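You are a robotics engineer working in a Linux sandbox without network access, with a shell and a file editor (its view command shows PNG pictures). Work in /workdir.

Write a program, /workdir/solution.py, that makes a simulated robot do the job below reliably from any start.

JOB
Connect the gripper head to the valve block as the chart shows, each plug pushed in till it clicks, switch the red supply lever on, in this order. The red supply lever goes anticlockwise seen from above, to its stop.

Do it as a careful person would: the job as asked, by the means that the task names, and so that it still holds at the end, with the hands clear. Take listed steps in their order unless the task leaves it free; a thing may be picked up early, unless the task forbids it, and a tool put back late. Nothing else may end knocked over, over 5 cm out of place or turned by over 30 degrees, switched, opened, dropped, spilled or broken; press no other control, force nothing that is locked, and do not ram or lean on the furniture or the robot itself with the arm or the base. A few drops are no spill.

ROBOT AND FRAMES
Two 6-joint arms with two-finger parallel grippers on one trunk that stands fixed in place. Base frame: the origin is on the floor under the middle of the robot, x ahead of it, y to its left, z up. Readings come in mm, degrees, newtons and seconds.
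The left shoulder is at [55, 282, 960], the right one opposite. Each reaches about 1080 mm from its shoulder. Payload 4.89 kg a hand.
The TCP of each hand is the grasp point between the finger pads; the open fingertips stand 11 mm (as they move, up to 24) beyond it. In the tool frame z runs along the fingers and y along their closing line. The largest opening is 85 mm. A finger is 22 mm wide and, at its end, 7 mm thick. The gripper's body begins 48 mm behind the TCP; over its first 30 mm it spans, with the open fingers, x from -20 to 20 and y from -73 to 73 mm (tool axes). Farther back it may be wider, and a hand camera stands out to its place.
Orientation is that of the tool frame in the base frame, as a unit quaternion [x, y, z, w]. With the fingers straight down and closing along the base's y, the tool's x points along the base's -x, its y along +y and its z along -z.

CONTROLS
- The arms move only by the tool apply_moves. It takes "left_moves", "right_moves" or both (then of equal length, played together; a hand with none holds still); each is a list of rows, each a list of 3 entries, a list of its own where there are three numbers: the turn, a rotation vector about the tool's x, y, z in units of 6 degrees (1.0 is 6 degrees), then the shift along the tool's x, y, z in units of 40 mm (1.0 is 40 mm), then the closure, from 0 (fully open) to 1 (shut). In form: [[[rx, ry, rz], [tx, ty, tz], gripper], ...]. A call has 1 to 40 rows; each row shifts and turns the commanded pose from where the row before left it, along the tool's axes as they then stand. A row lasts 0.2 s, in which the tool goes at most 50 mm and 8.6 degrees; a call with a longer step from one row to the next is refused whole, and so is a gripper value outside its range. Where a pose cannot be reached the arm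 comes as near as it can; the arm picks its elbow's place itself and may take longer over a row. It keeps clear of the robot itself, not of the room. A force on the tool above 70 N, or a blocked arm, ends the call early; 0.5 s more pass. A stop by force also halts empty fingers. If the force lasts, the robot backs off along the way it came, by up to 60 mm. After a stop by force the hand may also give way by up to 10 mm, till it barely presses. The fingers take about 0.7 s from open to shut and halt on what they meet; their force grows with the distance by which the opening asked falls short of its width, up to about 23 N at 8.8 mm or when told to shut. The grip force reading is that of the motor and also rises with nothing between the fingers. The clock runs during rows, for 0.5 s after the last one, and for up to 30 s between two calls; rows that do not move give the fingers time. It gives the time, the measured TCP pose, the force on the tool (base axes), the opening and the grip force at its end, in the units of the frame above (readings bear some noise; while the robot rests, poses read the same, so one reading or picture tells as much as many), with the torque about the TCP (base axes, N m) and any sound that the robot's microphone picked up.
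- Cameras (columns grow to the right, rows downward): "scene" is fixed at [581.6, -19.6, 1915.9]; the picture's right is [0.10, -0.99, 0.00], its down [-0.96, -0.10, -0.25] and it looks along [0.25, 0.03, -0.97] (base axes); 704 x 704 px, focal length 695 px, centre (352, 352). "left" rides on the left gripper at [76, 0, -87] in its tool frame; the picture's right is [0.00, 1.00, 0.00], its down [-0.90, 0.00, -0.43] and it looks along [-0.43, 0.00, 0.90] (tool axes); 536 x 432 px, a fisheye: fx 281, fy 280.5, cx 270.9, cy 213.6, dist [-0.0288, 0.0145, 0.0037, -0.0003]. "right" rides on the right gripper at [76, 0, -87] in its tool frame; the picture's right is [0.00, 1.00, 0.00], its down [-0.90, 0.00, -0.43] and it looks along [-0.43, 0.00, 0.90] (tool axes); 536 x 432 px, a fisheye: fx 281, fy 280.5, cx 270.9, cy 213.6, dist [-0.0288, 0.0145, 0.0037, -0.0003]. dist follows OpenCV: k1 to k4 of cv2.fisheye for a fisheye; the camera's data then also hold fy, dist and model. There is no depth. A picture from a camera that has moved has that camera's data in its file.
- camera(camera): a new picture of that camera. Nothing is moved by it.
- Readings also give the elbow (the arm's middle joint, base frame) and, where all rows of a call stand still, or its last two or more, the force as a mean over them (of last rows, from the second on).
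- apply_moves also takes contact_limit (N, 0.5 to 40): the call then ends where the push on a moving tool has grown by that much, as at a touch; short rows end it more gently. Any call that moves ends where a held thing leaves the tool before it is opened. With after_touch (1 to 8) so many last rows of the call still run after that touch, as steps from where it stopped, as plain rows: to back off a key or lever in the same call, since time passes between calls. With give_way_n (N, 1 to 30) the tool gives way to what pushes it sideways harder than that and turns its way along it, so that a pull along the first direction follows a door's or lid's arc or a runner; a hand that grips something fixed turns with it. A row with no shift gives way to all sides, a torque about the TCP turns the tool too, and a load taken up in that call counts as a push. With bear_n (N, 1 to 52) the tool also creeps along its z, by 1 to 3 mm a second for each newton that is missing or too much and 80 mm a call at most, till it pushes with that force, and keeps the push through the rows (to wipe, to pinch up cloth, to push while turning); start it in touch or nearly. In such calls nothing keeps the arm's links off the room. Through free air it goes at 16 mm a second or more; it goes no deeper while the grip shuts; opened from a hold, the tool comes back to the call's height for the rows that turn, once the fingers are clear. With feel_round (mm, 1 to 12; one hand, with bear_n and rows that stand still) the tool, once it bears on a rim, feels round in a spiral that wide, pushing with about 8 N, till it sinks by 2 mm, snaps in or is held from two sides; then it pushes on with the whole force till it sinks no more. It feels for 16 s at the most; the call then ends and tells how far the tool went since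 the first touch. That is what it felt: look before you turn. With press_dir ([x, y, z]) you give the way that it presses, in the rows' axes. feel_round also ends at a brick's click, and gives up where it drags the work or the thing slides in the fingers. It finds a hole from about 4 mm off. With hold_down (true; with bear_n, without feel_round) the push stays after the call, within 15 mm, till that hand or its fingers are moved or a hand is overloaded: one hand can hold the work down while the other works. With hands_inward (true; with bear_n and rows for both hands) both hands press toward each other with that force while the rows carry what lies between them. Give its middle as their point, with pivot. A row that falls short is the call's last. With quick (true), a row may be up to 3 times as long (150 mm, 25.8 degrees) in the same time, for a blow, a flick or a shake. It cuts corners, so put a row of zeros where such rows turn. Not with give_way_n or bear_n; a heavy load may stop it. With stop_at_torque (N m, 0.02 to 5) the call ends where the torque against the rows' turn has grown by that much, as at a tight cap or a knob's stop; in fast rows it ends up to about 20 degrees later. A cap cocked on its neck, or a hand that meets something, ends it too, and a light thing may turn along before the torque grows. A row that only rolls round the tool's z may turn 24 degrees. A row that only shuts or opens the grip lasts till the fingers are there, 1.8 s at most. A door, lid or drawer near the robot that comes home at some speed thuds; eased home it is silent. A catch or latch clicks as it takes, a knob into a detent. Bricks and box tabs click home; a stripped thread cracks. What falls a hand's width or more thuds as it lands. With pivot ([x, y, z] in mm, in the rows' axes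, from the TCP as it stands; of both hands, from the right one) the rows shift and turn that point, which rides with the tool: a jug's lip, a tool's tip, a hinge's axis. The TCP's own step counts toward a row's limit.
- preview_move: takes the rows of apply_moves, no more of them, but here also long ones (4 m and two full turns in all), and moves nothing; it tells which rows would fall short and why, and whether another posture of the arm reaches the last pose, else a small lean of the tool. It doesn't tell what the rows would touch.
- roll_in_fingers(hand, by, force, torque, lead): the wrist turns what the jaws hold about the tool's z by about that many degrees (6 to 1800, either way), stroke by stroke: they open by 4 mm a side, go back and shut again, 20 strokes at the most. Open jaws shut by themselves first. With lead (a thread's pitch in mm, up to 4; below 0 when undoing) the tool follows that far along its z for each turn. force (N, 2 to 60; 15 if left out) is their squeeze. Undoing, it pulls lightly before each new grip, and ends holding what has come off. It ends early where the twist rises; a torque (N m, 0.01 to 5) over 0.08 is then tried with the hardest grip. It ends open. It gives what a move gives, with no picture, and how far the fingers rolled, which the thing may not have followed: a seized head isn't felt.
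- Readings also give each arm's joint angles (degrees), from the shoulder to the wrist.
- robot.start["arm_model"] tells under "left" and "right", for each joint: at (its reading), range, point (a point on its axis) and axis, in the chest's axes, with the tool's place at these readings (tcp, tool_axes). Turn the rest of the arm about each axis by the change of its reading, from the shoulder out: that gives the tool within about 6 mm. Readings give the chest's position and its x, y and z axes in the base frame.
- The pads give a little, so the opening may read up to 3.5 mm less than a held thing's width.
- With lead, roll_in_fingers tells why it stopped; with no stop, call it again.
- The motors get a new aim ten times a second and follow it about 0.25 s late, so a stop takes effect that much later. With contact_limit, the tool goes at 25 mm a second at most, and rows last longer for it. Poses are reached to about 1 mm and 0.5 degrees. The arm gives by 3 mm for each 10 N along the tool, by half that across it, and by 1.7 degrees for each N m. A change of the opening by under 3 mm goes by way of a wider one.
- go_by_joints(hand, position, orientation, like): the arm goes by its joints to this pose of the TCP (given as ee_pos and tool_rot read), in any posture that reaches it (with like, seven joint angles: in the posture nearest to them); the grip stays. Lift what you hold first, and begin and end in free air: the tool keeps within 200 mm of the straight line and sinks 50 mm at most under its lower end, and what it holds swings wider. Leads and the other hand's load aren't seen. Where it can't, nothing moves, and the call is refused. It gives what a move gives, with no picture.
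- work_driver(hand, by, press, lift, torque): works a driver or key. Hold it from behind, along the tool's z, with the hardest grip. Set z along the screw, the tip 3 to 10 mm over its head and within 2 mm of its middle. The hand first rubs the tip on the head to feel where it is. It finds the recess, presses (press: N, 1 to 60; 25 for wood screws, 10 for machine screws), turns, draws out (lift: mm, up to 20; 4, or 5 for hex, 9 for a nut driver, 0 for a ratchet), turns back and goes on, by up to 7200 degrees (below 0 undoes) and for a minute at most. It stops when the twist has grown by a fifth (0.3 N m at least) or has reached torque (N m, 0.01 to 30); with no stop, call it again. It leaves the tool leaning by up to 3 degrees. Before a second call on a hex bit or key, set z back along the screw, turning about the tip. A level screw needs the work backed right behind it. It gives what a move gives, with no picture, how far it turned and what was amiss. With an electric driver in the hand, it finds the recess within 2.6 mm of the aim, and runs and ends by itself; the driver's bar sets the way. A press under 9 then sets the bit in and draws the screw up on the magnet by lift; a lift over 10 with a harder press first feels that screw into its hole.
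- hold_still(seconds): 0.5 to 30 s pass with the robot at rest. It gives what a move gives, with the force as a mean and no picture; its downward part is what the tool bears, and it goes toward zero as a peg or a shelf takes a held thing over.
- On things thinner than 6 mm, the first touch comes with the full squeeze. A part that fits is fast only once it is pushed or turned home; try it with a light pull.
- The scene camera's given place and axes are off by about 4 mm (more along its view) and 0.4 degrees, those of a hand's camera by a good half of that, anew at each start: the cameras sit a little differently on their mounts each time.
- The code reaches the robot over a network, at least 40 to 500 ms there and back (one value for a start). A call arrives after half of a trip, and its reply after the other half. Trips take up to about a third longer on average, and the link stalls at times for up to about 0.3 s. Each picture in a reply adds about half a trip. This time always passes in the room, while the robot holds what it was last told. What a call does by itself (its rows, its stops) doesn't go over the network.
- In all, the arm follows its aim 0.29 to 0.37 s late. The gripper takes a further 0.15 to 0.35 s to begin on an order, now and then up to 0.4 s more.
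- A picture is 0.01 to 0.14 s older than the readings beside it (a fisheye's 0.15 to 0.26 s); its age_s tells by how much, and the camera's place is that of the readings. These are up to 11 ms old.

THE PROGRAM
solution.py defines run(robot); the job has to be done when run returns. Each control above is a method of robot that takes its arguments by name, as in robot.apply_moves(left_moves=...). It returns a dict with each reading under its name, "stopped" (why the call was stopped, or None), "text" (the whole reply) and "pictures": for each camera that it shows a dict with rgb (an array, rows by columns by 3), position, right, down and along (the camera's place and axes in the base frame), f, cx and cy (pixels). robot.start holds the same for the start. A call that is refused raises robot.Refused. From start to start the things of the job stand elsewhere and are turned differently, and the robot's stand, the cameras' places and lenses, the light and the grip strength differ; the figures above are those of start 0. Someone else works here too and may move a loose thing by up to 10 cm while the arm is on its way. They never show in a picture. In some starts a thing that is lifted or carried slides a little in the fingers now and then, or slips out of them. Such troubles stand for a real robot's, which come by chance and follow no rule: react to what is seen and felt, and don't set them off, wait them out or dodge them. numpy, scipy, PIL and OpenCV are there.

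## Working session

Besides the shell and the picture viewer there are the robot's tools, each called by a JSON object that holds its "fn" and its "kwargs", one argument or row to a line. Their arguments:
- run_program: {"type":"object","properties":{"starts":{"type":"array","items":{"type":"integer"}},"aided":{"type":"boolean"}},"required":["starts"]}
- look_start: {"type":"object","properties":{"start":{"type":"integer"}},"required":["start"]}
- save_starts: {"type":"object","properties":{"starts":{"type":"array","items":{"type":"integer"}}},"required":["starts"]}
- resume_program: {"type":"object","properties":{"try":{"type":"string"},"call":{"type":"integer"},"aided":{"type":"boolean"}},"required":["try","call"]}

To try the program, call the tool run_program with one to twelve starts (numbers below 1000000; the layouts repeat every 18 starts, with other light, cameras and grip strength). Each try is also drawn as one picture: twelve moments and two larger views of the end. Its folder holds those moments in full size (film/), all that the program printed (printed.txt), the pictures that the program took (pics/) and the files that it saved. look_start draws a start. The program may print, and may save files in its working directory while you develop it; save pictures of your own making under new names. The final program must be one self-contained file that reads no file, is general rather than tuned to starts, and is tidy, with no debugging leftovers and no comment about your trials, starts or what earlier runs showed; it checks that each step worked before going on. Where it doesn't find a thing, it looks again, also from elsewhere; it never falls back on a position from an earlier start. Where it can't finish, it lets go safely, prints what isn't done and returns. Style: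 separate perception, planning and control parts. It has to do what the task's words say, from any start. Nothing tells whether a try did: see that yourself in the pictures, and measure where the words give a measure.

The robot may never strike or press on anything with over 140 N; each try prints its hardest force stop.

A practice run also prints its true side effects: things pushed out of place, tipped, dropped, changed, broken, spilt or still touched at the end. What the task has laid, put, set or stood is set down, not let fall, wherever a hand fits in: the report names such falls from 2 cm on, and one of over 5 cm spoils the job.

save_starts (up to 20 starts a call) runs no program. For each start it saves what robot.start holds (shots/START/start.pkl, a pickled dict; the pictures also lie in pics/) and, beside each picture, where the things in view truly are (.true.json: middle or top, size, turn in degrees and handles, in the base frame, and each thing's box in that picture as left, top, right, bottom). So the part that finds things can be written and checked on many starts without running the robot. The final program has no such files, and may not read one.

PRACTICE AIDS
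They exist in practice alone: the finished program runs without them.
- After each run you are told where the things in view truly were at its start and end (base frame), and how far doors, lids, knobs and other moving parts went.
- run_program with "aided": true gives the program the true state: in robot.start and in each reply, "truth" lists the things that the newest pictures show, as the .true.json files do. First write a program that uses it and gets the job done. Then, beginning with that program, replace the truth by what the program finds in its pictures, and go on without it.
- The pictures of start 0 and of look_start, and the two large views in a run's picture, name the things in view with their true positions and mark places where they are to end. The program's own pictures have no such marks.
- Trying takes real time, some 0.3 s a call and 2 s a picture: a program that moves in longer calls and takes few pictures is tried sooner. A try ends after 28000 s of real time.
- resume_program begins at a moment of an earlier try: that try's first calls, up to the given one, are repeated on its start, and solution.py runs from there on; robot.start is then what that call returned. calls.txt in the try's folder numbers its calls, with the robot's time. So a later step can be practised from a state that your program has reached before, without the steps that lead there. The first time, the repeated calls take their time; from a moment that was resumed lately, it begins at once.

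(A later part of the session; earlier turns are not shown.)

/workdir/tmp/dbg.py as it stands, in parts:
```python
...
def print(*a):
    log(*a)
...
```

View /workdir/tmp/z.png

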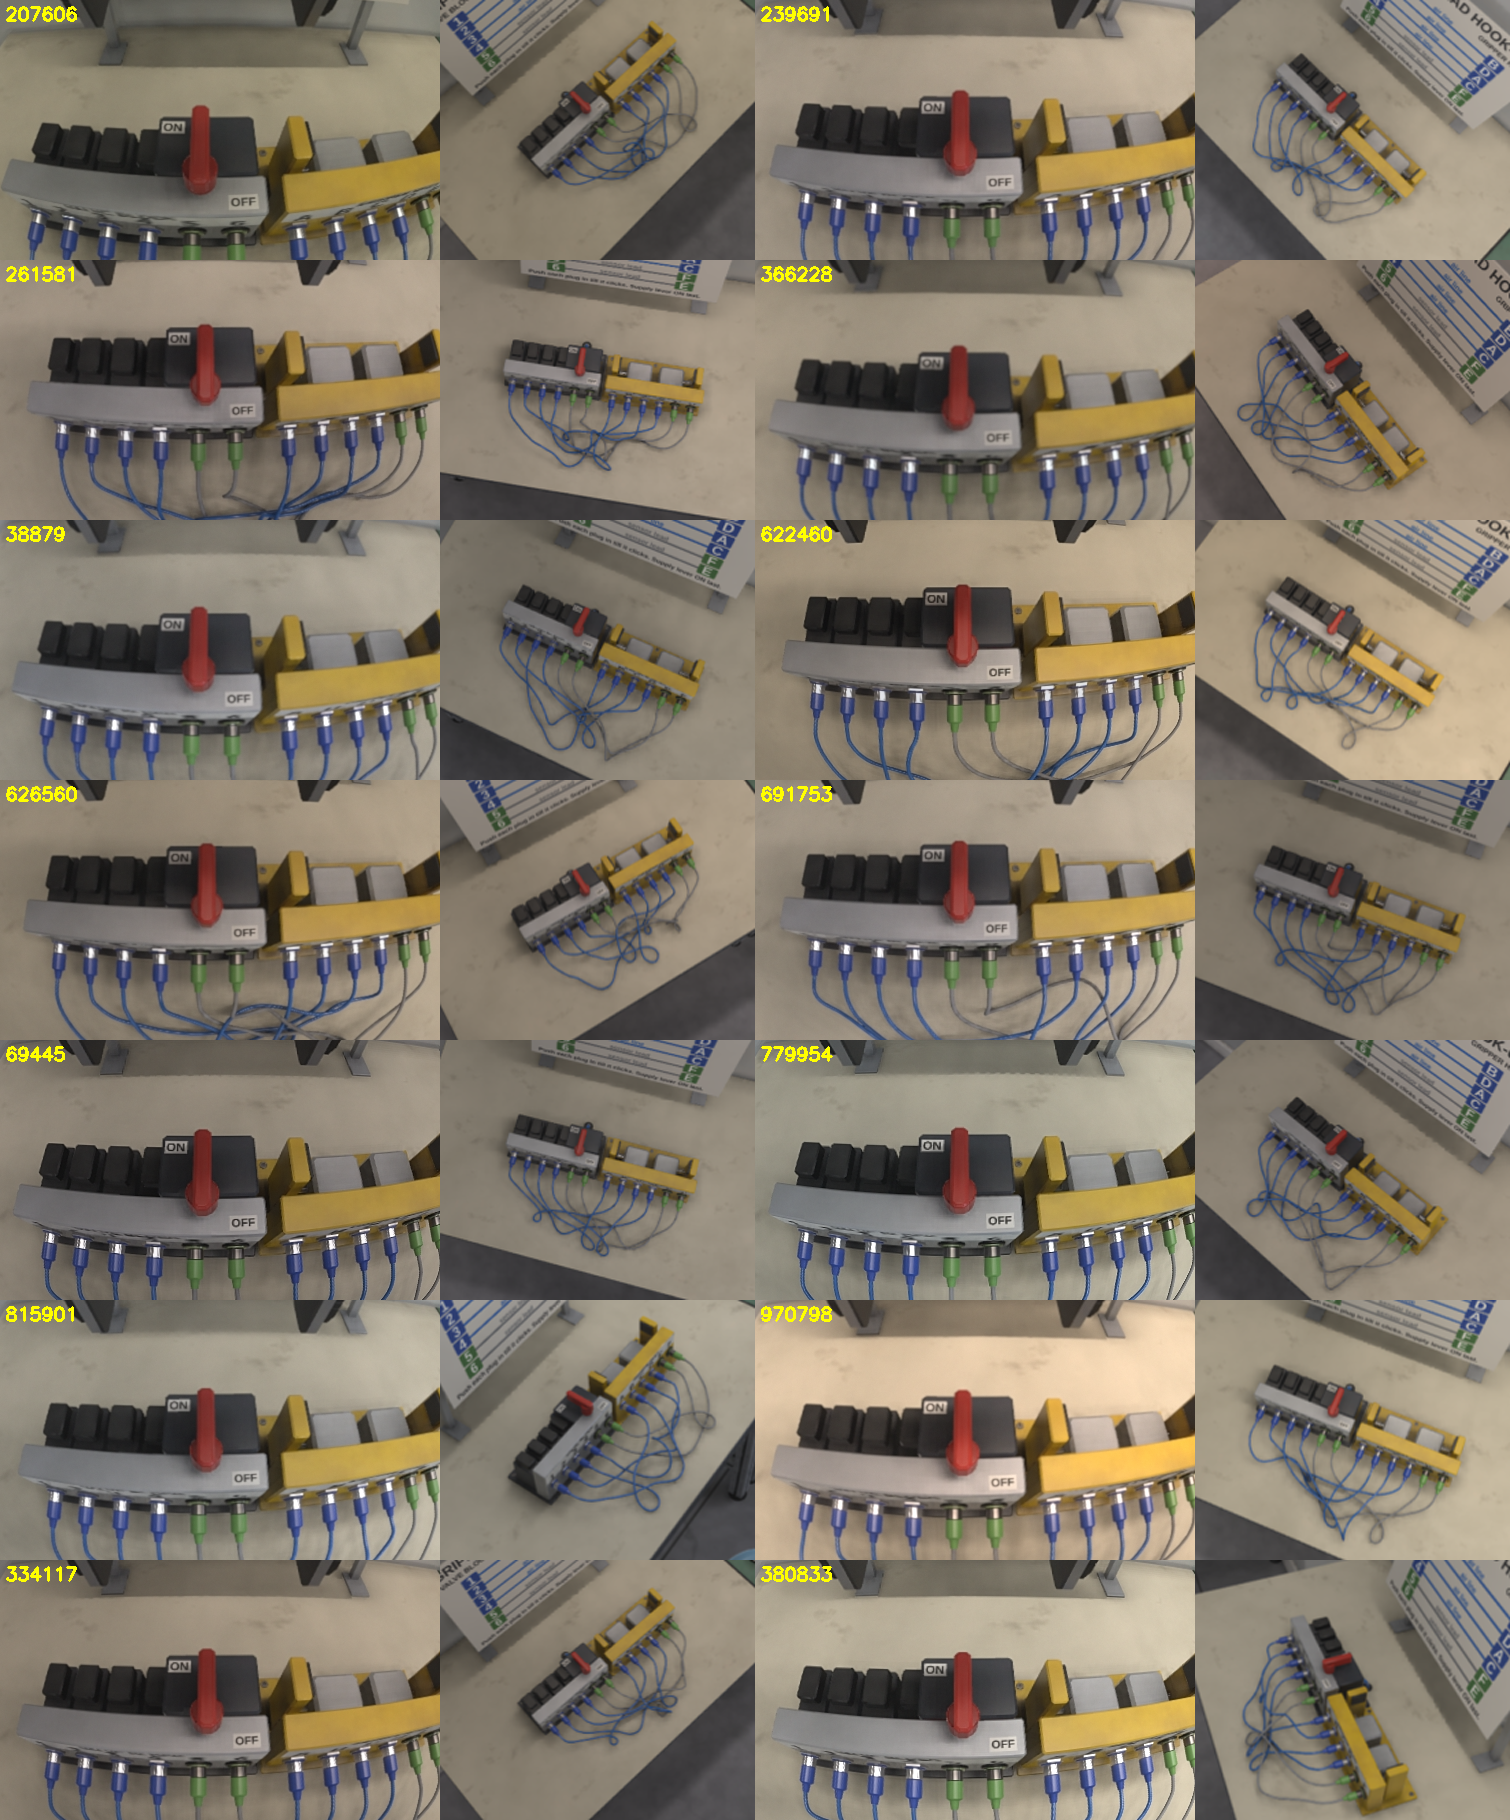

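```bash
cd /workdir && md5sum solution.py && wc -l solution.py && python3 -c "import ast;ast.parse(open('solution.py').read());print('parses')" && grep -nE "open\(|imwrite|imread|pickle|truth|np\.load|np\.save" solution.py | head; ls -d runs/* | tail -5
```

```text
d430b1c55f97370d76c216ed18bf74e4  solution.py
1921 solution.py
parses
runs/040_start691753
runs/040_start69445
runs/040_start779954
runs/040_start815901
runs/040_start970798
```

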